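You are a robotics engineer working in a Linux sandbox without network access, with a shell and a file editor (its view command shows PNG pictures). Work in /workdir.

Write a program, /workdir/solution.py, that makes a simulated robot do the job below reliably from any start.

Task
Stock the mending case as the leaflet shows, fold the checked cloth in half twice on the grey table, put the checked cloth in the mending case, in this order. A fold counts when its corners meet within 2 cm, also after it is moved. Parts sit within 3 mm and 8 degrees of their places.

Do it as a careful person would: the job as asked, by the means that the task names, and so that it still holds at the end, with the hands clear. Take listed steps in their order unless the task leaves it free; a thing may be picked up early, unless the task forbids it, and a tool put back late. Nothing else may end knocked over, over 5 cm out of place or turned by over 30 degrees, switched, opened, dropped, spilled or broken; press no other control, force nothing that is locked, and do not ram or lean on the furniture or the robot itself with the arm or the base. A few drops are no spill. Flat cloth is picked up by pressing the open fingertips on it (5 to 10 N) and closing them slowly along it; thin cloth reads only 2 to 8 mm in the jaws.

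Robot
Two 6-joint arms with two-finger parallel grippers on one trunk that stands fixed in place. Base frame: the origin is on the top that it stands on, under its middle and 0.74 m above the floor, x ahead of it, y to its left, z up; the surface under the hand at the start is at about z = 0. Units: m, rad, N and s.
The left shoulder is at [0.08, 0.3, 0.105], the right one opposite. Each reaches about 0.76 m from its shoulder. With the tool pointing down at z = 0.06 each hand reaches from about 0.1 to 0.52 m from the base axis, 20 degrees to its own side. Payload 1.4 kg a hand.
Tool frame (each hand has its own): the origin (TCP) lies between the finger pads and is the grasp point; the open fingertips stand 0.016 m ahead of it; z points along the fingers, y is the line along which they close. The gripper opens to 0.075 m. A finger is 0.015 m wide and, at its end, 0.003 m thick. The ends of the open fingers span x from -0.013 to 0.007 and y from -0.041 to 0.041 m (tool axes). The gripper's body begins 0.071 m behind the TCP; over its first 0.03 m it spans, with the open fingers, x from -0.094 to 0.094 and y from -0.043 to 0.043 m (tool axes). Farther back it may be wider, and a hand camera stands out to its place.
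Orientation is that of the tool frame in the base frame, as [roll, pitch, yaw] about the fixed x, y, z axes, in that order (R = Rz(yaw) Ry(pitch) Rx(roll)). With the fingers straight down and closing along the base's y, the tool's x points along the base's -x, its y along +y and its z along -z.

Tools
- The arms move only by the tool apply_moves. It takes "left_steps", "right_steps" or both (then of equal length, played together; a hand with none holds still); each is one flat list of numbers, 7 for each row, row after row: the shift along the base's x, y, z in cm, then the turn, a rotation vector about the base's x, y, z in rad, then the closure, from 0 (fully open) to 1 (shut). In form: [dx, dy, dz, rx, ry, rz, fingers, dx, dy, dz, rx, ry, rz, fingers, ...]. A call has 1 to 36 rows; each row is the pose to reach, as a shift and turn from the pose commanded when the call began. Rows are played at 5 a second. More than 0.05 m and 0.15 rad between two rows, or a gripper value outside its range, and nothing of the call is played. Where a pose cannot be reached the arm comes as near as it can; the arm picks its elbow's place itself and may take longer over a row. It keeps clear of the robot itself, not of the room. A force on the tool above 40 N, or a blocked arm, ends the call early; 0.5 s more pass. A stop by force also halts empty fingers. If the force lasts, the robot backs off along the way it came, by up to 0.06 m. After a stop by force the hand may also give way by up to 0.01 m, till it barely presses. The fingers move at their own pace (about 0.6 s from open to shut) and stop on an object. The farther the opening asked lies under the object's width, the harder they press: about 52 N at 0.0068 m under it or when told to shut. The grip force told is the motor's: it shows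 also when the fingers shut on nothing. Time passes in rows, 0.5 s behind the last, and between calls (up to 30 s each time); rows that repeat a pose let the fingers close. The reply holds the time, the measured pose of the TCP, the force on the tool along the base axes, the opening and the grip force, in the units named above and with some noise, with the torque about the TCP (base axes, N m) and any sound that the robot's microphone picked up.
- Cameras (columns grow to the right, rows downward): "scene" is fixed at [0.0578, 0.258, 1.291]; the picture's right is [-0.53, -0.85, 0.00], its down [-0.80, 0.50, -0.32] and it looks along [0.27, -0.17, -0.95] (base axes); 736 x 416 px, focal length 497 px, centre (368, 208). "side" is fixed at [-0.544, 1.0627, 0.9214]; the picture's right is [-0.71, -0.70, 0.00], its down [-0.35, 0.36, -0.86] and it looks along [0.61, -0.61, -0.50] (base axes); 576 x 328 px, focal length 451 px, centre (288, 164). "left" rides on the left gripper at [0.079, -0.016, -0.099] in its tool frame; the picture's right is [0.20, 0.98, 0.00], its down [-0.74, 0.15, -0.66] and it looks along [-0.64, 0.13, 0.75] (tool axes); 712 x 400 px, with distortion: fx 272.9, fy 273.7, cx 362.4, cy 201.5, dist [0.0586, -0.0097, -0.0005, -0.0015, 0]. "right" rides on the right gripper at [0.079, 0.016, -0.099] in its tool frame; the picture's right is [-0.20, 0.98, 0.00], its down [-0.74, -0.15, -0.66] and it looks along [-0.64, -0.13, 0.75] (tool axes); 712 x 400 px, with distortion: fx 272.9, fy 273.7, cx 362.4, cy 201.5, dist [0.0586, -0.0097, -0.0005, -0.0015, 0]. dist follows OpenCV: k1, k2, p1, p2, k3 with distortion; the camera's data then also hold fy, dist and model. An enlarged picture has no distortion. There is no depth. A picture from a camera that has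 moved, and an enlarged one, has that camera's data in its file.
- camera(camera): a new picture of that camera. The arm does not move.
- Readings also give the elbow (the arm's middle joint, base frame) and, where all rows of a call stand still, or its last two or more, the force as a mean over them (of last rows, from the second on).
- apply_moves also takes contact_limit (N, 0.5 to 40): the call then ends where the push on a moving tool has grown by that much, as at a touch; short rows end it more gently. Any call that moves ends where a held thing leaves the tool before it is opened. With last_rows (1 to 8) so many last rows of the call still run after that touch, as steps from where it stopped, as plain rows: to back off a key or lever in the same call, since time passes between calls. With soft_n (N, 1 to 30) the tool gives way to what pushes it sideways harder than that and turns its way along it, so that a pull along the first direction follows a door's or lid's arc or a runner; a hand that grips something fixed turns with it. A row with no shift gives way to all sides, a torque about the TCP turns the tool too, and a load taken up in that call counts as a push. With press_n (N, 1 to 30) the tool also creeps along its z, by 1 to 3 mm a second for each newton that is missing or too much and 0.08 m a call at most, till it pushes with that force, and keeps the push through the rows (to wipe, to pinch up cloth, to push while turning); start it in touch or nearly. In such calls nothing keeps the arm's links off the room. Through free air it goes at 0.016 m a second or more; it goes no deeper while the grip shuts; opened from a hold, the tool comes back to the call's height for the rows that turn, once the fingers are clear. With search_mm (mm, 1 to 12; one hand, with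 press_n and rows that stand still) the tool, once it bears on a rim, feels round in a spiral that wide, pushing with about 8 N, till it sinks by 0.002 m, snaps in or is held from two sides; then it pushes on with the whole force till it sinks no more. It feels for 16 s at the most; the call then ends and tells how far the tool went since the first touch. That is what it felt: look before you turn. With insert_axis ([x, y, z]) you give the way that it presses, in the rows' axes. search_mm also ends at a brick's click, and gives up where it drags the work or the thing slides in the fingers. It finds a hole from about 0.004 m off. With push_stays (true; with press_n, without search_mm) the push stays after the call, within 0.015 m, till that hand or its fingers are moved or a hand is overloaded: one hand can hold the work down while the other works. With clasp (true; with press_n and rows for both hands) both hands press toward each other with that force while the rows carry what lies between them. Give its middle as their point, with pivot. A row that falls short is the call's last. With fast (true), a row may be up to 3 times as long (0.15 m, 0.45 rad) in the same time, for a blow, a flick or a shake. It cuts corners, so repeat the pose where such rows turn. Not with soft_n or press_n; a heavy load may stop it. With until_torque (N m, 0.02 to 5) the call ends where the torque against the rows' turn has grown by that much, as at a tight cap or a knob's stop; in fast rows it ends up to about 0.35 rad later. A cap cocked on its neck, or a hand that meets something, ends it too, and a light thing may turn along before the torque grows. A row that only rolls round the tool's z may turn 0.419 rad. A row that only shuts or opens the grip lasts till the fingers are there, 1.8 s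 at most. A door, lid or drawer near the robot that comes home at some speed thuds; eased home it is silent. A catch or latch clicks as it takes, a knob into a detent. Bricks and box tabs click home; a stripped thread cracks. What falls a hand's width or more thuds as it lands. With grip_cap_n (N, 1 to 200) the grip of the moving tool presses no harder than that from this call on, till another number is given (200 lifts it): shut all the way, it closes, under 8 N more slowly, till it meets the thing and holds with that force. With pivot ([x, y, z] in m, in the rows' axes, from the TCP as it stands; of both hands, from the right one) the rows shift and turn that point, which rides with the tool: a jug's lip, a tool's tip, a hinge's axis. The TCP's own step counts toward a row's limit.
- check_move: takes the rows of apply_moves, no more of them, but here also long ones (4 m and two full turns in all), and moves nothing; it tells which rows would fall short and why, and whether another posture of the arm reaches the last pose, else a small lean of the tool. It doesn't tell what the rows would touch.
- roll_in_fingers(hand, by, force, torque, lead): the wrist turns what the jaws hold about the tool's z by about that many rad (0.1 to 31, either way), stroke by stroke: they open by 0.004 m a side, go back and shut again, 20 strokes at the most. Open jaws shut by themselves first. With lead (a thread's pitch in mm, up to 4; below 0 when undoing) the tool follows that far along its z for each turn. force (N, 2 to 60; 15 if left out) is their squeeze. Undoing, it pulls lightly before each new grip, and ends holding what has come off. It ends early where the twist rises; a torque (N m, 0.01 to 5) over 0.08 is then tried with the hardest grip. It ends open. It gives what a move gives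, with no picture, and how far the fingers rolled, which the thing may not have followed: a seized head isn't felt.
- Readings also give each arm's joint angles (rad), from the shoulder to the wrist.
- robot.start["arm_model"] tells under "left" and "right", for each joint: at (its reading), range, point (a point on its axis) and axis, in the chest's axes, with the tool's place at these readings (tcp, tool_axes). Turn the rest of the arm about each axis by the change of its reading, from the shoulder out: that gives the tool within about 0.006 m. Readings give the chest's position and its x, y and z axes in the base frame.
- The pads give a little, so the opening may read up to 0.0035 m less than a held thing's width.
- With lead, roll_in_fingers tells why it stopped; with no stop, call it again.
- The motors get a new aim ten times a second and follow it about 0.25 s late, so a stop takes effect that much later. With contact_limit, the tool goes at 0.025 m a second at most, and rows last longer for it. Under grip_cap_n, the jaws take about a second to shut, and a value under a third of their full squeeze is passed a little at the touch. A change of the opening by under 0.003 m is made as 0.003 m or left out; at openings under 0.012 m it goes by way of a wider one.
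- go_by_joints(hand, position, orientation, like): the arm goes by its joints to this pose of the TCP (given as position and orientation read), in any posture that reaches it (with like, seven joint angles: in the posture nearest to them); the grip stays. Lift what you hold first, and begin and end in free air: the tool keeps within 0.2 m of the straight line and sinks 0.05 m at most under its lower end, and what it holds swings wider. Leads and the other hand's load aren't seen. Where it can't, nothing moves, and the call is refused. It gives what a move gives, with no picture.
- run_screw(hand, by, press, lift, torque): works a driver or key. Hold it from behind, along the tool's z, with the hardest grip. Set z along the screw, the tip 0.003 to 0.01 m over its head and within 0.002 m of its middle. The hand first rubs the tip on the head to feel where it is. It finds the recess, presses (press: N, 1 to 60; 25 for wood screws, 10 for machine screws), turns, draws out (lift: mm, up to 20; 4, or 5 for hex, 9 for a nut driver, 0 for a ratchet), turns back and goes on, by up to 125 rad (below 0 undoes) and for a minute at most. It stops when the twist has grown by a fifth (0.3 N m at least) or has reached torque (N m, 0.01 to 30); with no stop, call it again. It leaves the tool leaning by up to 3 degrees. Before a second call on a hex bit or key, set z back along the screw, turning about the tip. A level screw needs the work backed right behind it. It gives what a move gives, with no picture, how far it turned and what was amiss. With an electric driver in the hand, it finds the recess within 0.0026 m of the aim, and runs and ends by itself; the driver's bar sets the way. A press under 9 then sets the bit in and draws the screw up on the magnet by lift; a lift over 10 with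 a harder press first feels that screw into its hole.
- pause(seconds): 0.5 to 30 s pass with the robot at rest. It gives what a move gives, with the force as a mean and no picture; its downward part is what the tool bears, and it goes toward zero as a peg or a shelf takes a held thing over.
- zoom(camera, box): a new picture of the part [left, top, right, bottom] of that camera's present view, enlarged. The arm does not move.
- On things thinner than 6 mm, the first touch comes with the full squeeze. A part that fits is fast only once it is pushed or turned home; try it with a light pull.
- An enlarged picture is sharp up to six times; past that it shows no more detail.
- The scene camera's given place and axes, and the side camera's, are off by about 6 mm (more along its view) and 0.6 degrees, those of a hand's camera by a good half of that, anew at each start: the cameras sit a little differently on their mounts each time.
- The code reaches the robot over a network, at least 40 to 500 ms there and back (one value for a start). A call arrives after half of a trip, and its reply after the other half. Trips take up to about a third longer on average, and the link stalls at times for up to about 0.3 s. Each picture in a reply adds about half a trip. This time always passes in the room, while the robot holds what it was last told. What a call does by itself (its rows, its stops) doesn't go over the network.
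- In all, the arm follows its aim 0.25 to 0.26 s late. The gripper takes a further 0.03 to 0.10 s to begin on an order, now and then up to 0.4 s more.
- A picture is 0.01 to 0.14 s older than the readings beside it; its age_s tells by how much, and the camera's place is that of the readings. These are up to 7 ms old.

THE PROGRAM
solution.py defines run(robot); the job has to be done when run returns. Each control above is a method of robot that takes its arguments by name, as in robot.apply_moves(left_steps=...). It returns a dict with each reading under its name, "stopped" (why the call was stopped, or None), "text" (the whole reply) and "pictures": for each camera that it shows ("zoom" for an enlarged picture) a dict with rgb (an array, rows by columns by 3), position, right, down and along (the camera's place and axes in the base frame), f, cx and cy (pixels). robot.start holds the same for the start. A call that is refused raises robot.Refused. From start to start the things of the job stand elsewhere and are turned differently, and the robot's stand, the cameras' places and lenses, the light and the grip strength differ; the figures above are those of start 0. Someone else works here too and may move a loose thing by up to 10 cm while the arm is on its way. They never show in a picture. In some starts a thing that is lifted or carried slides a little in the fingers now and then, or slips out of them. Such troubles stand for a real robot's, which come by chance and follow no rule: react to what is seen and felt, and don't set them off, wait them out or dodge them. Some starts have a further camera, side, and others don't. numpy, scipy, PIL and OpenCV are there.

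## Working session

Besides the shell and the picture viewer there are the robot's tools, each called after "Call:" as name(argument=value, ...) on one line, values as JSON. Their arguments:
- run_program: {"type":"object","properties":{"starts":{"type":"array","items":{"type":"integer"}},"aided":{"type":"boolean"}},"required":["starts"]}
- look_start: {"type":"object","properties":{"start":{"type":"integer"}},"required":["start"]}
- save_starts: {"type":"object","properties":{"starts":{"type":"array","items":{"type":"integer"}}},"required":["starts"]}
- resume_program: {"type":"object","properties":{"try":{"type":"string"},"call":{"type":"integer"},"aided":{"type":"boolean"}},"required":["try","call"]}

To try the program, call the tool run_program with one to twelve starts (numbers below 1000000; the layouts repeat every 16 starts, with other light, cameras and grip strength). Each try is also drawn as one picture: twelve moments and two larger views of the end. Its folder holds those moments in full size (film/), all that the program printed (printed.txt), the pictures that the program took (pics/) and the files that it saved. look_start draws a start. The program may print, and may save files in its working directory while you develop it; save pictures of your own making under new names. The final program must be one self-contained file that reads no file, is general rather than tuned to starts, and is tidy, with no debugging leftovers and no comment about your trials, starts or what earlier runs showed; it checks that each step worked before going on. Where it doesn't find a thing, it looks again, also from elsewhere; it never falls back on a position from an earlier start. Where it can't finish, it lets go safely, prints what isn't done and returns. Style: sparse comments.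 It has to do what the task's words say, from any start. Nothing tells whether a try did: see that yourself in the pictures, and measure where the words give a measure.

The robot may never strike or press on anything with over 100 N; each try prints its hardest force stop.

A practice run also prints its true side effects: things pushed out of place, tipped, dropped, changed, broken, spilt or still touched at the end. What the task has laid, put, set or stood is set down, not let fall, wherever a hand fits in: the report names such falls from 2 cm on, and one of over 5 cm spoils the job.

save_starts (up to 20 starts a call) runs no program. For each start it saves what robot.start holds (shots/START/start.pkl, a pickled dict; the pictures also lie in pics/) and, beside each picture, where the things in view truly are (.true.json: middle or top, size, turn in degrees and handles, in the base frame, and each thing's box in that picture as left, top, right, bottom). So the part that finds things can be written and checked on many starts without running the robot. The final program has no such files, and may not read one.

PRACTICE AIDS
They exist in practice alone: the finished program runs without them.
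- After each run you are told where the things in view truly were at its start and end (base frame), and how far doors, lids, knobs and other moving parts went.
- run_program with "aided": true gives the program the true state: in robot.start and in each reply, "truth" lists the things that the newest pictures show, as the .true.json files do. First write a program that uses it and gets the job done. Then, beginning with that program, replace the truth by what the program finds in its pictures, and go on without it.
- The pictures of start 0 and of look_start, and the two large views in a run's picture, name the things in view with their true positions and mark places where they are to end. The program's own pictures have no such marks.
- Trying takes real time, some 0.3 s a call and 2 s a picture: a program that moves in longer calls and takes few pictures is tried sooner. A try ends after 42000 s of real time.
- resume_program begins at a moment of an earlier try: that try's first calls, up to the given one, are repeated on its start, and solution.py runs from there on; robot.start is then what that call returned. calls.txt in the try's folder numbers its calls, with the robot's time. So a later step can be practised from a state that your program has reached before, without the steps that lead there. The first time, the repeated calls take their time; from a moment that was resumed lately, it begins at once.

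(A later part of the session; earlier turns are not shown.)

```bash
cd /workdir && cat src/5_robot.py
```

```text
# --------------------------------------------------------------- the robot

PLAY = np.array([.003, .0015, .0015, .005, .005, .005])
QUIVER = np.array([.004, .012, -.011, .011, .005, 0])
BULK = np.array([[-.005, 0, -.012, .045], [-.04, 0, -.065, .065], [-.044, 0, -.13, .04],
                 [.03, 0, -.11, .025], [.088, 0, -.11, .035]])


def picture_frame(picture):
    axes = np.array([picture['right'], picture['down'], picture['along']]).T
    return pose(picture['position'], Rotation.from_matrix(axes).as_matrix())


def screened(points, eye, centres, radii):
    """Which points lie behind any of the balls."""
    along = unit(points - eye) @ (centres - eye).T
    aside = norm(centres - eye) ** 2 - along ** 2
    return ((aside < radii ** 2) & (along > 0) & (along < norm(points - eye)[:, None])).any(1)


class Camera:
    def __init__(self, rig, name):
        self.rig, self.name = rig, name
        picture = rig.call('camera', camera=name)['pictures'][name]
        self.frame, self.size = picture_frame(picture), np.array(picture['rgb'].shape[1::-1])
        self.focal, self.centre = picture['f'], np.array([picture['cx'], picture['cy']])
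        self.cast = tint(grey_of(picture['rgb'])) - TABLE_TINT

    def pixels(self, local):
        return self.centre + self.focal * local[..., :2] / np.maximum(local[..., 2:], .005)

    def take(self, frame, screens, points=None):
        """A view of the points, or of all that the camera sees, and the frame given with it."""
        middle = half = self.size / 2
        if points is not None:
            pixels = np.clip(self.pixels(apply(inverse(frame), points)), 0, self.size)
            half = half * max((np.ptp(pixels, axis=0) / self.size).max(), 1 / 6)
            middle = np.clip((pixels.min(0) + pixels.max(0)) / 2, half, self.size - half)
        box = np.r_[middle - half, middle + half].round().astype(int).tolist()
        picture = self.rig.call('zoom', camera=self.name, box=box)['pictures']['zoom']
        view = View(picture['rgb'], picture['f'], (picture['cx'], picture['cy']), frame, self.cast, screens)
        return view, picture_frame(picture)


class Arm:
    """One arm. Poses are true ones; only aim, the commanded pose, is in the motors' terms."""

    def __init__(self, rig, side):
        self.rig, self.room, self.side, self.root = rig, rig.room, side, ROOTS[side]
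        self.camera = Camera(rig, side)
        self.take_reading()
        self.aim = self.read_pose
        self.mount = self.given_mount = inverse(self.aim) @ self.camera.frame
        self.offsets = np.zeros(6)
        self.opening = OPEN
        self.held = None
        self.mirror = np.array([1, 1 if side == 'right' else -1, 1, 1])

    def read(self, key):
        return np.array(self.rig.reading[f'{self.side}_{key}'], float)

    def take_reading(self):
        self.read_pose = pose(self.read('position'), Rotation.from_euler('xyz', self.read('orientation')).as_matrix())

    def read_joints(self):
        return backward(ROOTS[self.side], self.read_pose)

    def true_joints(self, read_pose):
        joints = backward(ROOTS[self.side], read_pose) + self.offsets
        return joints + sag(joints)

    @property
    def joints(self):
        return self.true_joints(self.read_pose)

    @property
    def tool(self):
        return forward(self.root, self.joints)

    @property
    def goal(self):
        return forward(self.root, self.true_joints(self.aim))

    @property
    def gap(self):
        return float(self.read('finger_gap'))

    @property
    def other(self):
        return self.rig.left if self is self.rig.right else self.rig.right

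    def outward(self, point):
        return unit(flat(point - place(self.root)))

    def aim_for(self, tools):
        joints = backward(self.root, np.array(tools))
        return forward(ROOTS[self.side], joints - sag(joints - sag(joints)) - self.offsets)

    def look(self, points=None):
        fingers = [[[x, side * (self.gap / 2 + y), z] for x, z in FINGER for y in (0, finger_thickness(z))]
                   for side in (1, -1)]
        body = grid([-.098, 0], [-.06, .06], [-.064, -.09])
        screens = [apply(inverse(self.mount), corners) for corners in (*fingers, body)]
        view, given = self.camera.take(self.tool @ self.mount, screens, points)
        self.read_pose = given @ inverse(self.given_mount)
        view.frame = self.tool @ self.mount
        keep(view, self.camera)  #D
        return view

    def bulk(self, joints):
        """Centres and radii of a few large balls that hold the whole arm."""
        sets = (*LINK_BALLS, BULK)
        centres = [apply(frame, balls[:, :3]) for frame, balls in zip(links(self.root, joints), sets)]
        return np.concatenate(centres, -2), np.vstack(sets)[:, 3]

    def clearance(self, tools, gap=None, held=None, without=None, alone=False):
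        """The least room round the arm at each tool pose; -1 where it is out of reach."""
        joints = backward(self.root, np.array(tools))
        reached = in_range(joints - self.offsets)
        room = np.full(len(joints), -1.)
        if not reached.any():
            return room
        frames = links(self.root, joints[reached])
        hand = np.vstack([finger_balls(max(self.gap, self.opening) if gap is None else gap),
                          HAND_BALLS * self.mirror])
        if held is not None:
            hand = np.vstack([hand, held.balls()])
        sets = (*LINK_BALLS, hand)
        points = np.concatenate([apply(frame, balls[:, :3]) for frame, balls in zip(frames, sets)], 1)
        around = np.minimum(self.room.distance(points, without), points[..., 2] + .004) - np.vstack(sets)[:, 3]
        near = [around.min(1), self_clearance(self.side, joints[reached], hand)]
        if not alone:
            (mine, radii), (theirs, _) = self.bulk(joints[reached]), self.other.bulk(self.other.joints)
            near.append((norm(mine[:, :, None] - theirs) - radii - radii[:, None]).min((1, 2)))
        room[reached] = np.min(near, 0)
        return room

    def sweep(self, stops):
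        """Closely spaced tool poses on a way through the stops along which the joints turn evenly."""
        way = [stops[:1]]
        for start, end in zip(stops, stops[1:]):
            first, last = backward(self.root, np.array([start, end]))
            count = int((abs(last - first) * [.4, .4, .4, .3, .2, .13]).sum() / .012) + 2
            tools = forward(self.root, np.linspace(first, last, count))
            tools[:, 2, 3] = np.maximum(tools[:, 2, 3], np.linspace(start[2, 3], end[2, 3], count))
            way.append(tools[1:])
        return np.concatenate(way)

    def raised(self, tool, height):
        """A reachable pose above the tool, leaning out or drawn in where it has to be."""
        outward = self.outward(place(tool))
        choices = np.array([nudged(tool, np.r_[height * Z - pull * outward, lean * np.cross(outward, Z)])
                            for pull in (0, .02, .05, .1) for lean in (0, .15, .3, .5, .8)])
        return choices[in_range(backward(self.root, choices) - self.offsets, .03).argmax()]

    def ways(self, start, end):
        yield [start, end]
        for height in (.05, .07, .09, .11, .13, .16, .2):
            yield [start, *(self.raised(tool, max(height - tool[2, 3], 0)) for tool in (start, end)), end]
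        ends = backward(self.root, np.array([start, end]))
        for spread in np.linspace(.1, .7, 120):
            first, last = forward(self.root, ends + self.rig.random.normal(0, spread, (2, 6)) * [1, 1, 1, 1, .3, 1])
            yield [start, self.raised(first, .04), self.raised(last, .04), end]

    def travel(self, end, margin=.014):
        """Go to a pose through free air."""
        start = self.tool
        at_ends = np.maximum(self.clearance([start, end], held=self.held), -.01) - .002
        for stops in self.ways(start, end):
            if (self.clearance(stops[1:], held=self.held) < min(0, *at_ends)).any():
                continue
            way = self.sweep(stops)
            gone = np.r_[0, np.cumsum(norm(np.diff(place(way), axis=0)))]
            needed = np.minimum(margin, np.minimum(at_ends[0] + .15 * gone, at_ends[1] + .15 * (gone[-1] - gone)))
            if (self.clearance(way, held=self.held) >= needed)[gone > .004].all() and self.allows(paced(way)):
                return self.follow(paced(way))
        raise Trouble(f'the {self.side} arm has no free way')

    def allows(self, tools, opening=None):
        """Whether the robot's own check passes these rows."""
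        tools = np.array(tools)[np.unique(np.linspace(0, len(tools) - 1, 30).astype(int))]
        steps = self.steps(self.aim_for(tools), np.full(len(tools), self.opening if opening is None else opening))
        text = self.rig.call('check_move', **steps)['text']
        dev('check', text[:200], level=1 if 'fall short' in text else 3)  #D
        return 'fall short' not in text

    def steps(self, aims, openings):
        rows = np.c_[100 * (place(aims) - place(self.aim)), rotvec(aims @ inverse(self.aim)),
                     np.clip(1 - openings / OPEN, 0, 1)]
        return {f'{self.side}_steps': rows.ravel().tolist()}

    def follow(self, tools, openings=None, **options):
        return self.rig.play({self: (tools, openings)}, **options)

    def glide(self, end, step=.015, **options):
        return self.follow(line(self.goal, end, step) + [end], **options)

    def quiver(self, tools, strengths):
        """Follow the poses with a small shake of all joints, which cancels their friction."""
        shake = np.outer(strengths * (-1) ** np.arange(len(tools)), QUIVER)
        self.follow([*forward(self.root, backward(self.root, np.array(tools)) + shake), tools[-1], tools[-1]])

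    def settle(self, end, step=.015):
        way = line(self.goal, end, step)
        self.quiver(way + [end] * 8, np.r_[np.zeros(len(way)), np.linspace(1.9, .5, 8)])

    def set_opening(self, opening, rows=2, **options):
        start = min(self.gap, OPEN) if self.opening < self.gap - .002 else self.opening
        openings = np.r_[np.linspace(start, opening, rows + 1)[1:], opening, opening]
        return self.follow([self.goal] * len(openings), openings, **options)

    def retake_aim(self):
        """Command the present pose anew: pressing and stops leave the commanded one uncertain."""
        self.aim = self.read_pose
        with suppress(Trouble):
            self.rig.call('go_by_joints', hand=self.side, position=self.read('position').tolist(),
                          orientation=self.read('orientation').tolist(), like=self.read('joint angles').tolist())

    def viewpoints(self, target, distances, count=400, margin=.02):
        """Free tool poses from which the camera has the target in front of the fingers."""
        draw = self.rig.random.uniform
        yaw = heading(self.outward(target)) + draw(-1.9, 1.9, count) * draw(.2, 1, count)
        tilts = rot(draw(-.4, .4, (count, 3)) * [1, 1, 0])
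        matrices = tilts @ hand_down(yaw, draw(-.35, .35, count))
        sight = place(self.mount) + np.outer(draw(*distances, count), self.mount[:3, :3] @ unit(Z - .33 * Y))
        tools = pose(target - (matrices @ sight[..., None])[..., 0], matrices)
        return tools[self.clearance(tools, held=self.held) > margin]

    def effort(self, tools):
        return abs(backward(self.root, tools) - self.joints) @ [1, 1, .7, .5, .5, .3]

    def go_to_any(self, tools):
        for tool in tools[:8]:
            with suppress(Trouble):
                return self.travel(tool)
        raise Trouble(f'the {self.side} arm cannot get there')

    def stand_aside(self, points):
        """Leave the scene camera's sight of the points."""
        joints = np.array([[swing, *posture, 0, 0] for swing in span(1.8, .15) for posture in
                           ((-.5, .15, -.6), (-.9, .35, -.45), (-.3, -.3, -.7), (-.5, -.7, -.9), (.1, .1, -.9))])
        tools = np.concatenate([[self.tool], forward(self.root, joints)])
        tools = tools[self.clearance(tools, held=self.held) > .03]
        hidden = [screened(points, place(self.rig.scene.frame), centres, radii + .015).mean()
                  for centres, radii in map(self.bulk, backward(self.root, tools))]
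        self.go_to_any(tools[np.argsort(np.array(hidden) + .002 * self.effort(tools))])

    def calibrate(self, sightings):
        """Fit joint offsets, camera mount and root to pairs of joint readings and camera frames."""
        readings, cameras = map(np.array, zip(*sightings))
        doubt = np.r_[[.04] * 6, [.004] * 3, [.006] * 3, .02, .02, .005, .012, .012, 1e-4]

        def model(unknown):
            return unknown[:6], nudged(self.given_mount, unknown[6:12]), nudged(ROOTS[self.side], unknown[12:])

        def misses(shares):
            offsets, mount, root = model(shares * doubt)
            miss = backward(root, cameras @ inverse(mount)) - readings - offsets - sag(readings + offsets)
            miss = np.nan_to_num(miss / PLAY, nan=50)
            return np.r_[(miss / (1 + (norm(miss)[:, None] / 6) ** 2) ** .4).ravel(), shares]
        fit = least_squares(misses, np.zeros(18))
        self.offsets, self.mount, self.root = model(fit.x * doubt)
        dev('calibrated', self.side, fit.x * doubt * 1000, 'rms', np.sqrt((fit.fun[:-18].reshape(-1, 6) ** 2).mean(0)) * PLAY * 1000, level=1 if len(sightings) > 8 else 2)  #D


def paced(way, step=.035, turn=.12):
    """Rows along closely spaced poses, slow at both ends."""
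    strides = np.maximum(norm(np.diff(place(way), axis=0)) / step, norm(rotvec(way[1:] @ inverse(way[:-1]))) / turn)
    gone = np.r_[0, np.cumsum(strides + 1e-9)]
    count = int(gone[-1]) + 4
    speeds = np.minimum(np.minimum(np.arange(count) + 1, count - np.arange(count)), 4)
    marks = np.interp(np.cumsum(speeds) / speeds.sum() * gone[-1], gone, np.arange(len(way)))
    places = np.array([np.interp(marks, np.arange(len(way)), axis) for axis in place(way).T]).T
    turns = Slerp(np.arange(len(way)), Rotation.from_matrix(way[:, :3, :3]))(marks)
    return [*pose(places, turns.as_matrix()), way[-1]]


class Rig:
    """The robot with its arms and cameras."""

    def __init__(self, robot):
        self.robot, self.reading, self.room = robot, robot.start, Room()
        self.random = np.random.default_rng(0)
        self.scene = Camera(self, 'scene')
        self.left, self.right = self.arms = Arm(self, 'left'), Arm(self, 'right')

    def call(self, control, **arguments):
        try:
            reply = getattr(self.robot, control)(**arguments)
        except self.robot.Refused as refusal:
            dev('REFUSED', control, str(refusal))  #D
            raise Trouble(f'the robot refused {control}: {refusal}') from None
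        if 'right_position' in reply:
            self.reading = reply
            for arm in self.arms:
                arm.take_reading()
        note_call(self, control, arguments, reply)  #D
        return reply

    def play(self, plans, **options):
        """Play poses and openings, given for each arm that moves. Returns whether a touch ended them."""
        rows = {}
        for arm, (tools, openings) in plans.items():
            if np.isnan(backward(arm.root, np.array(tools))).any():
                raise Trouble(f'the {arm.side} arm is too short')
            rows[arm] = arm.aim_for(tools), np.broadcast_to(arm.opening if openings is None else openings, len(tools))
        count = len(tools)
        for some in np.array_split(np.arange(count), -(-count // 36)):
            steps = {}
            for arm, (aims, openings) in rows.items():
                steps.update(arm.steps(aims[some], openings[some]))
            stopped = self.call('apply_moves', **steps, **options)['stopped']
            for arm, (aims, openings) in rows.items():
                arm.aim, arm.opening = aims[some[-1]], openings[some[-1]]
                if stopped:
                    arm.aim = arm.read_pose
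            if stopped and 'contact_limit' not in options and 'search_mm' not in options:
                raise Stopped(stopped)
            if stopped:
                return True
        return False

    def look(self, points=None):
        """A view from the scene camera with the arms masked out."""
        screens = [ring(centre, radius, 10)[0] for arm in self.arms for centres, radii in [arm.bulk(arm.joints)]
                   for centre, radius in zip(apply(inverse(self.scene.frame), centres), radii)]
        view, _ = self.scene.take(self.scene.frame, screens, points)
        keep(view, self.scene)  #D
        return view


def varied(arm, tools, seen):
    """The tool poses, first those whose posture differs most from the postures seen."""
    joints = backward(arm.root, tools)
    novelty = np.min([norm((joints - old) * [1.5, 1.5, 1, 1, 1.5, .45]) for old in seen], 0)
    return tools[np.argsort(.12 * arm.effort(tools) - novelty)]


def learn_room(rig):
    """Find table, leaflet and case, and calibrate the right arm and the scene camera on the case."""
    room, arm = rig.room, rig.right

    def find_furniture(view):
        (room.table, _), (leaflet, merit) = find_table(view), find_leaflet(view)
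        room.leaflet = leaflet if merit > .35 else None
        dev('table', place(room.table), 'leaflet', place(leaflet), merit)  #D

    find_furniture(rig.look())
    for sideways in (-.25, 0, -.45, .25):
        for each in rig.arms:
            each.stand_aside(grid(np.linspace(.18, .55, 8), sideways + span(.24, .04), [0]))
        overview = rig.look()
        room.case = find_case(overview)
        if room.case is not None:
            break
    else:
        raise Trouble('the mending case was not found')
    from_scene = fit_case(rig.look(apply(room.case, rectangle(-.05, .32, .14, 0))), room.case, .006)
    if from_scene is not None:
        seen = rig.scene.frame @ inverse(from_scene)
        room.case = pose(place(room.case), rot(heading(seen[:3, 0]) * Z))
        overview.frame = rig.scene.frame = room.case @ from_scene
    find_furniture(overview)
    sightings, postures = [], []
    for _ in range(20):
        tools = arm.viewpoints(apply(room.case, [.035, 0, BOARD]), (.19, .3), 600, .03)
        tools = tools[tools[:, 2, 3] > (.125 if len(sightings) < 3 else .105)]
        arm.go_to_any(varied(arm, tools, postures) if postures else tools[np.argsort(arm.effort(tools))])
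        postures.append(arm.joints)
        view = arm.look()
        guess = find_case(view) if len(sightings) < 4 else room.case
        camera = None if guess is None else fit_case(view, guess, .008)
        if camera is not None:
            sightings.append((arm.read_joints(), room.case @ camera))
            arm.calibrate(sightings)
        if len(sightings) == 10:
            break
    if len(sightings) < 5:
        raise Trouble('the right hand does not see the case well enough')
```

```bash
cd /workdir && cat src/6_stock.py && cat src/dev_hooks.py && cat x/stock.py
```

```text
# ---------------------------------------------------------------- stocking

ORDER = ('pin pot', 'tape measure', 'thimble', 'needle tube', 'teal', 'orange', 'pink', 'grey', 'brown')
PINCH = np.array([0, 0, .009])


def around(part, spare):
    return part.middle + grid(*[[-1, 1]] * 3) * (abs(part.axis) * part.shape.height / 2 + part.shape.radius * .7 + spare)


def backed(tools, distance):
    return tools @ pose(-distance * Z)


class Stocker:
    """Finds the parts and sets them into the case with the right hand."""

    def __init__(self, rig):
        self.rig, self.room, self.arm = rig, rig.room, rig.right
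        self.spots = self.room.free_spots(.003)
        self.unseen = np.ones(len(self.spots))
        self.searches = 0

    def detect(self, view, spots, names=ORDER):
        view = view.reduced(2500 / np.median(view.scale(spots))) if len(spots) else view
        return distinct([part for name in names for part in find_standing(view, name, spots, 5)])

    def note(self, view, within=np.inf):
        """Add what is new in the view to the room."""
        near = (norm(self.spots - view.eye) < within) & view.shows(view.project(self.spots + .02 * Z))
        self.unseen[near] *= .2
        for part in self.detect(view, self.spots[near]):
            if part.merit > .42 and all(old.distance(part.middle) > .012 for old in self.room.parts):
                self.room.parts.append(part)
                dev('noted', part)  #D

    def search(self):
        """Look where least has been seen, in turn with the scene camera and with the hand."""
        arm = self.arm
        interest = self.unseen * np.exp(-(norm(self.spots - apply(self.room.case, [.1, -.18, 0])) / .45) ** 4)
        sample = self.rig.random.choice(self.spots, 300, p=interest / interest.sum())
        if self.searches % 3 == 0:
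            arm.stand_aside(sample)
            for x in (-.08, .25):
                self.note(self.rig.look(apply(self.room.case, [x, -.16, 0] + grid([-.19, .19], [-.22, .22], [0]))))
        else:
            tools = np.concatenate([arm.viewpoints(spot, (.24, .34), 25, .03) for spot in sample[:30]])
            tools = tools[tools[:, 2, 3] > .11]
            local = apply(inverse(tools @ arm.mount), sample)
            shares = arm.camera.pixels(local) / arm.camera.size
            covered = ((shares > .06) & (shares < [.94, .5])).all(-1) & (norm(local) < .4)
            arm.go_to_any(tools[np.argsort(-covered.sum(1))])
            self.note(arm.look(), .5)
        self.searches += 1

    def inspect(self, part):
        """Name a part from a close and slanting view, or strike it off."""
        arm = self.arm
        tools = arm.viewpoints(part.middle, (.19, .3), 600)
        tools = tools[tools[:, 2, 3] > .1]
        eyes = place(tools @ arm.mount)
        steepness = np.maximum(unit(eyes - part.middle)[:, 2] - .8, 0)
        arm.go_to_any(tools[np.argsort(arm.effort(tools) + 40 * steepness - 6 * self.room.in_sight(part, eyes))])
        self.room.parts.remove(part)
        found = self.detect(arm.look(around(part, .025)), part.foot * [1, 1, 0] + grid(span(.018, .003), span(.018, .003), [0]))
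        dev('inspected', part, found)  #D
        if found and found[0].merit > .5:
            for old in self.room.parts:
                old.known &= old.name != found[0].name
            self.room.parts[:] = [old for old in self.room.parts if norm(old.middle - found[0].middle) > .017]
            self.room.parts.append(found[0])
            found[0].known = True

    def find(self, name):
        def likelihood(part):
            return part.merit + (part.name == name) + 2 * (part.name in THREADS and name in THREADS or part.name == name)

        last_search = self.searches + 9
        for _ in range(40):
            for part in self.room.parts:
                if part.known and part.name == name:
                    return part
            doubtful = [part for part in self.room.parts if not part.known and likelihood(part) > 2]
            if doubtful:
                self.inspect(max(doubtful, key=likelihood))
            elif self.searches < last_search:
                self.search()
        raise Trouble('it was not found')

    def seat(self, name, mouth=False):
        x, y, top, bottom = SEATS[name]
        return apply(self.room.case, [x, y, top if mouth else bottom])

    def holds(self, part, leans, spare, without=None):
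        """Tool poses that hold an upright part, with their leans and costs, the cheapest first."""
        arm = self.arm
        turns, leans = grid(span(2, .1), leans).T
        matrices = hand_down(heading(arm.outward(part.foot)) + turns, leans)
        tools = pose(part.foot + (part.shape.reach + TIP - PINCH[2]) * Z - matrices @ PINCH, matrices)
        room = np.min([arm.clearance(each, part.shape.width + spare, without=without)
                       for each in (tools, backed(tools, .025), backed(tools, .05), shifted(tools, .04 * Z))], 0)
        costs = 2 * abs(leans - .1) + .4 * abs(turns) + .02 / np.clip(room, 1e-4, .012)
        order = [i for i in np.argsort(costs) if room[i] > .001]
        return tools[order], leans[order], costs[order]

    def choose_grasp(self, part):
        """A grasp, its opening, and whether the part can go to its seat in that grasp."""
        all_leans = np.arange(-.5, .81, .1)
        _, leans, costs = self.holds(Part(part.name, self.seat(part.name)), all_leans, .008, part)
        seat_costs = dict(zip(leans[::-1], costs[::-1]))
        options = [(cost + seat_costs.get(lean, 50) + .02 / spare, tool, spare)
                   for spare in (.028, .016) for tool, lean, cost in zip(*self.holds(part, all_leans, spare, part))]
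        for cost, tool, spare in sorted(options, key=lambda option: option[0])[:60]:
            opening = part.shape.width + spare
            dev('grasp', cost, backward(self.arm.root, tool), 'lean', np.arccos(-tool[2, 2]), spare)  #D
            return tool, opening, cost < 50
        raise Trouble('it cannot be reached')

    def sight(self, part, reach):
        """The upright part as the hand camera sees it now; it is struck off if it has gone."""
        view = self.arm.look(around(part, reach + .006))
        rough = view.reduced(2500 / view.scale(part.middle))
        guess = best_guess(rough, part.name, part.foot + grid(span(reach, .002), span(reach, .002), span(.006, .006)), part.axis)
        guess = best_guess(rough, part.name, guess.foot + grid(*[span(.004, .001)] * 3), part.axis)
        fitted = fit_part(view, guess, .005, .002) if guess.merit > .2 else guess
        dev('sighted', part, guess, fitted)  #D
        if fitted.merit < .35:
            self.room.parts.remove(part)
            self.unseen[norm(self.spots - part.foot) < .13], self.searches = 1, 0
            raise Trouble('it is no longer where it was')
        shift, part.foot = fitted.foot - part.foot, fitted.foot
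        return shift

    def pick(self, part, grasp, opening):
        arm = self.arm
        arm.set_opening(opening)
        arm.travel(backed(grasp, .05))
        grasp = shifted(grasp, self.sight(part, .016))
        arm.glide(backed(grasp, .045))
        arm.settle(grasp, .01)
        for _ in range(3):
            grasp = shifted(grasp, self.sight(part, .008))
            miss = apply(inverse(grasp) @ arm.tool, PINCH) - PINCH
            dev('grasp miss', miss * 1000)  #D
            if (abs(miss) < .002).all():
                break
            arm.settle(shifted(arm.goal, -grasp[:3, :3] @ miss))
        arm.set_opening(part.shape.width - .002, 5, grip_cap_n=25)
        arm.set_opening(0, 1)
        if abs(arm.gap - part.shape.width + .001) > .005:
            raise Trouble('the fingers did not close on it')
        self.room.parts.remove(part)
        arm.held = part.moved(inverse(arm.tool))
        arm.held.foot[1] = 0
        self.check_hold()
        arm.glide(shifted(arm.goal, .022 * Z), .008)

    def check_hold(self):
        """Measure how the part sits in the fingers."""
        arm, held = self.arm, self.arm.held
        if arm.gap < held.shape.width - .006:
            raise Trouble('it slipped out of the fingers')
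        view = arm.look(around(held.moved(arm.tool), .008))
        fitted = fit_part(view, held.moved(arm.tool), 3e-5, .001)
        if fitted.merit < .62:
            dev('not as held', fitted.moved(inverse(arm.tool)))  #D
            slides = grid(span(.012, .0015), span(.6, .075), span(.018, .0015))
            axes = rot(slides * Y) @ held.axis
            feet = held.middle + slides * [1, 0, 1] - axes * held.shape.height / 2
            guess = best_guess(view.reduced(2000 / view.scale(fitted.middle)), held.name, apply(arm.tool, feet),
                               axes @ arm.tool[:3, :3].T)
            slid = max((fit_part(view, each, .0003, .02) for each in (fitted, guess)), key=lambda part: part.merit)
            if slid.merit > fitted.merit + .12:
                fitted = slid
        dev('held', fitted.moved(inverse(arm.tool)), level=1 if norm(fitted.foot - held.moved(arm.tool).foot) > .0004 else 2)  #D
        if fitted.merit < .3:
            raise Trouble('it is not seen in the fingers')
        arm.held = fitted.moved(inverse(arm.tool))

    def held_in_case(self):
        """The held part in the case's frame, and that frame as the arm has it just now."""
        arm = self.arm
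        self.check_hold()
        view, part = arm.look(), arm.held.moved(arm.tool)
        camera = fit_case(view, self.room.case, .004, [part, *self.room.parts])
        if camera is None:
            raise Trouble('the case is not where it was')
        case = view.frame @ inverse(camera)
        dev('in case', part.moved(inverse(case)), 'off', (part.moved(inverse(case)).foot - SEATS[part.name][:3]) * 1000, 'drift', (apply(case, SEATS[part.name][:3]) - self.seat(part.name, True)) * 1000)  #D
        return part.moved(inverse(case)), case

    def standing_poses(self, foot):
        """Tool poses that stand the held part there, the best first."""
        arm, held = self.arm, self.arm.held
        turns = span(2, .1)
        matrices = hand_down(heading(arm.outward(foot)) + turns, np.arctan2(-held.axis[0], -held.axis[2]))
        tools = pose(foot - matrices @ held.foot, matrices)
        room = np.min([arm.clearance(each, held.shape.width + .008)
                       for each in (tools, backed(tools, .025), backed(tools, .05), shifted(tools, .04 * Z))], 0)
        order = np.argsort(.4 * abs(turns) + .02 / np.clip(room, 1e-4, .012))
        dev('standing', turns[order[0]], room[order[0]])  #D
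        return tools[order[room[order] > 0]]

    def insert(self):
        arm, name = self.arm, self.arm.held.name
        x, y, top, bottom = SEATS[name]
        arm.go_to_any(shifted(self.standing_poses(self.seat(name)), (top - bottom + .016) * Z))
        part, case = self.held_in_case()
        foot = apply(case, part.foot)
        hover = pose(apply(case, [x, y, top + .004]), rot(case[:3, :3] @ np.cross(part.axis, Z))) @ pose(-foot) @ arm.tool
        arm.settle(hover)
        part, case = self.held_in_case()
        hover = shifted(hover, case[:3, :3] @ ([x, y, top + .003] - part.foot))
        for attempt in range(14):
            arm.settle(hover)
            arm.quiver(line(hover, shifted(hover, -.0085 * Z), rows=10), 1.15)
            part, case = self.held_in_case()
            if part.foot[2] < top - .003:
                break
            eye = apply(inverse(case), place(arm.tool @ arm.mount))
            on_rim = eye + (part.foot - eye) * (top - .0003 - eye[2]) / (part.foot[2] - eye[2])
            scatter = rot(2.4 * attempt * Z) @ X * .0005 * np.sqrt(max(attempt - 1, 0))
            hover = shifted(hover, case[:3, :3] @ flat([x, y, top] - on_rim + scatter) * .8)
            dev('on rim', (on_rim - [x, y, top]) * 1000)  #D
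        else:
            raise Trouble('it does not go in')
        dev('PECKS', name, attempt + 1)  #D
        arm.quiver(line(arm.goal, shifted(arm.goal, (bottom - .006 - part.foot[2]) * Z), .002, rows=6), 1.1)
        part, case = self.held_in_case()
        arm.glide(shifted(arm.goal, (arm.tool[2, 3] - arm.goal[2, 3]) * Z))
        self.release()
        seen = self.room.parts[-1]
        view = arm.look()
        camera = fit_case(view, self.room.case, .004, self.room.parts)
        view = arm.look(around(seen, .008))
        if camera is not None:
            view.frame = self.room.case @ camera
        seen = fit_part(view, Part(name, self.seat(name)), .0001, .01)
        dev('SEATED', seen, (seen.foot - self.seat(name)) * 1000)  #D
        self.room.parts[-1].foot, self.room.parts[-1].axis = self.seat(name), Z

    def release(self):
        arm, part = self.arm, self.arm.held.moved(self.arm.tool)
        arm.set_opening(part.shape.width + .01, 3)
        arm.held, part.known = None, True
        self.room.parts.append(part)
        arm.glide(backed(arm.goal, .055), .01)
        if norm(place(arm.goal) - place(arm.tool)) > .009:
            arm.retake_aim()

    def stock(self, name):
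        for _ in range(3):
            try:
                part = self.find(name)
                grasp, opening, direct = self.choose_grasp(part)
                self.pick(part, grasp, opening)
                self.insert()
                return
            except (Trouble, Stopped) as trouble:
                dev('TROUBLE', name, trouble)  #D
                if self.arm.held is not None:
                    raise
                self.arm.set_opening(.06)
                self.arm.glide(backed(self.arm.goal, .04))


import pickle, time, sys, traceback
np.set_printoptions(precision=4, suppress=True, linewidth=250)
D = dict(n=0, clock=0, truth=[], log=None, views=None, nv=0, all={})
def dev(*a, level=1):
    if D['log'] is None: D['log'] = open('log.txt', 'w')
    def f(x):
        if isinstance(x, (np.ndarray, float, np.floating)): return np.round(np.asarray(x, float), 1 if np.nanmax(np.abs(x), initial=0) > 3.2 else 4)
        return x
    if level <= 2: print(f"{D['n']} {D['clock']:.0f}s", ' ' * (level - 1) * 3, *map(f, a), file=D['log'], flush=True)
def keep(view, camera):
    if D['views'] is None: D['views'] = open('views.pkl', 'wb')
    rig = camera.rig; arm = getattr(rig, camera.name) if camera.name != 'scene' else None
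    who = [f.name for f in traceback.extract_stack()[-7:-2] if f.name not in ('look', 'take')]
    view.number = D['nv']; D['nv'] += 1
    pickle.dump(dict(n=D['n'], camera=camera.name, focal=view.focal, centre=view.centre, frame=view.frame, cast=view.cast, screens=view.screens, truth=D['truth'], who=who,
                     case=rig.room.case, table=rig.room.table, leaflet=rig.room.leaflet, tool=arm and arm.tool, mount=arm and arm.mount, gap=arm and arm.gap, read=arm and arm.read_joints(),
                     held=arm and arm.held and (arm.held.name, arm.held.foot, arm.held.axis), parts=[(p.name, p.foot, p.axis, p.known) for p in rig.room.parts]), D['views']); D['views'].flush()
    dev('view', view.number, camera.name, who[-1], level=2)
def note_call(rig, control, arguments, reply):
    D['n'] += 1; D['clock'] = reply.get('clock', D['clock'])
    if control in ('zoom', 'camera'): D['truth'] = reply.get('truth', [])
    if control == 'apply_moves':
        extra = [l for l in reply['text'].split('\n') if not l.startswith(('left_', 'right_', 'clock', 'chest', 'truth')) and 'joints allow' not in l]
        opts = {k: v for k, v in arguments.items() if 'steps' not in k}
        for h in ('left', 'right'):
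            if h + '_steps' in arguments:
                dev('move', h[0], len(arguments[h + '_steps']) // 7, opts or '', place(getattr(rig, h).tool) * 1000, 'F', reply[h + '_contact_force'], 'gap', reply[h + '_finger_gap'], reply[h + '_finger_force'], *extra, level=1 if extra and not opts else 2)
def save_state(obj, rig, tag):
    robot, rig.robot = rig.robot, None
    def plain(o, memo={}):
        return o
    class P(pickle.Pickler):
        def persistent_id(self, o):
            return o.__name__ if isinstance(o, type) and globals().get(o.__name__) is o and o.__module__ == Rig.__module__ else None
    with open(f'state_{tag}.pkl', 'wb') as f: P(f).dump(obj)
    rig.robot = robot; dev('STATE', tag)
def load_state(data):
    import io
    class U(pickle.Unpickler):
        def persistent_load(self, name): return globals()[name]
    return U(io.BytesIO(data)).load()
def run(robot):
    rig=Rig(robot); learn_room(rig); st=Stocker(rig)
    try:
        for name in ORDER:
            save_state(st,rig,name[:4].strip()); st.stock(name)
        rig.right.stand_aside(apply(rig.room.case,rectangle(-.02,.06,.1,0))); rig.look(apply(rig.room.case,rectangle(-.03,.08,.12,.02)))
        save_state(st,rig,'stocked')
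    except Exception: dev('CRASH',traceback.format_exc())
```

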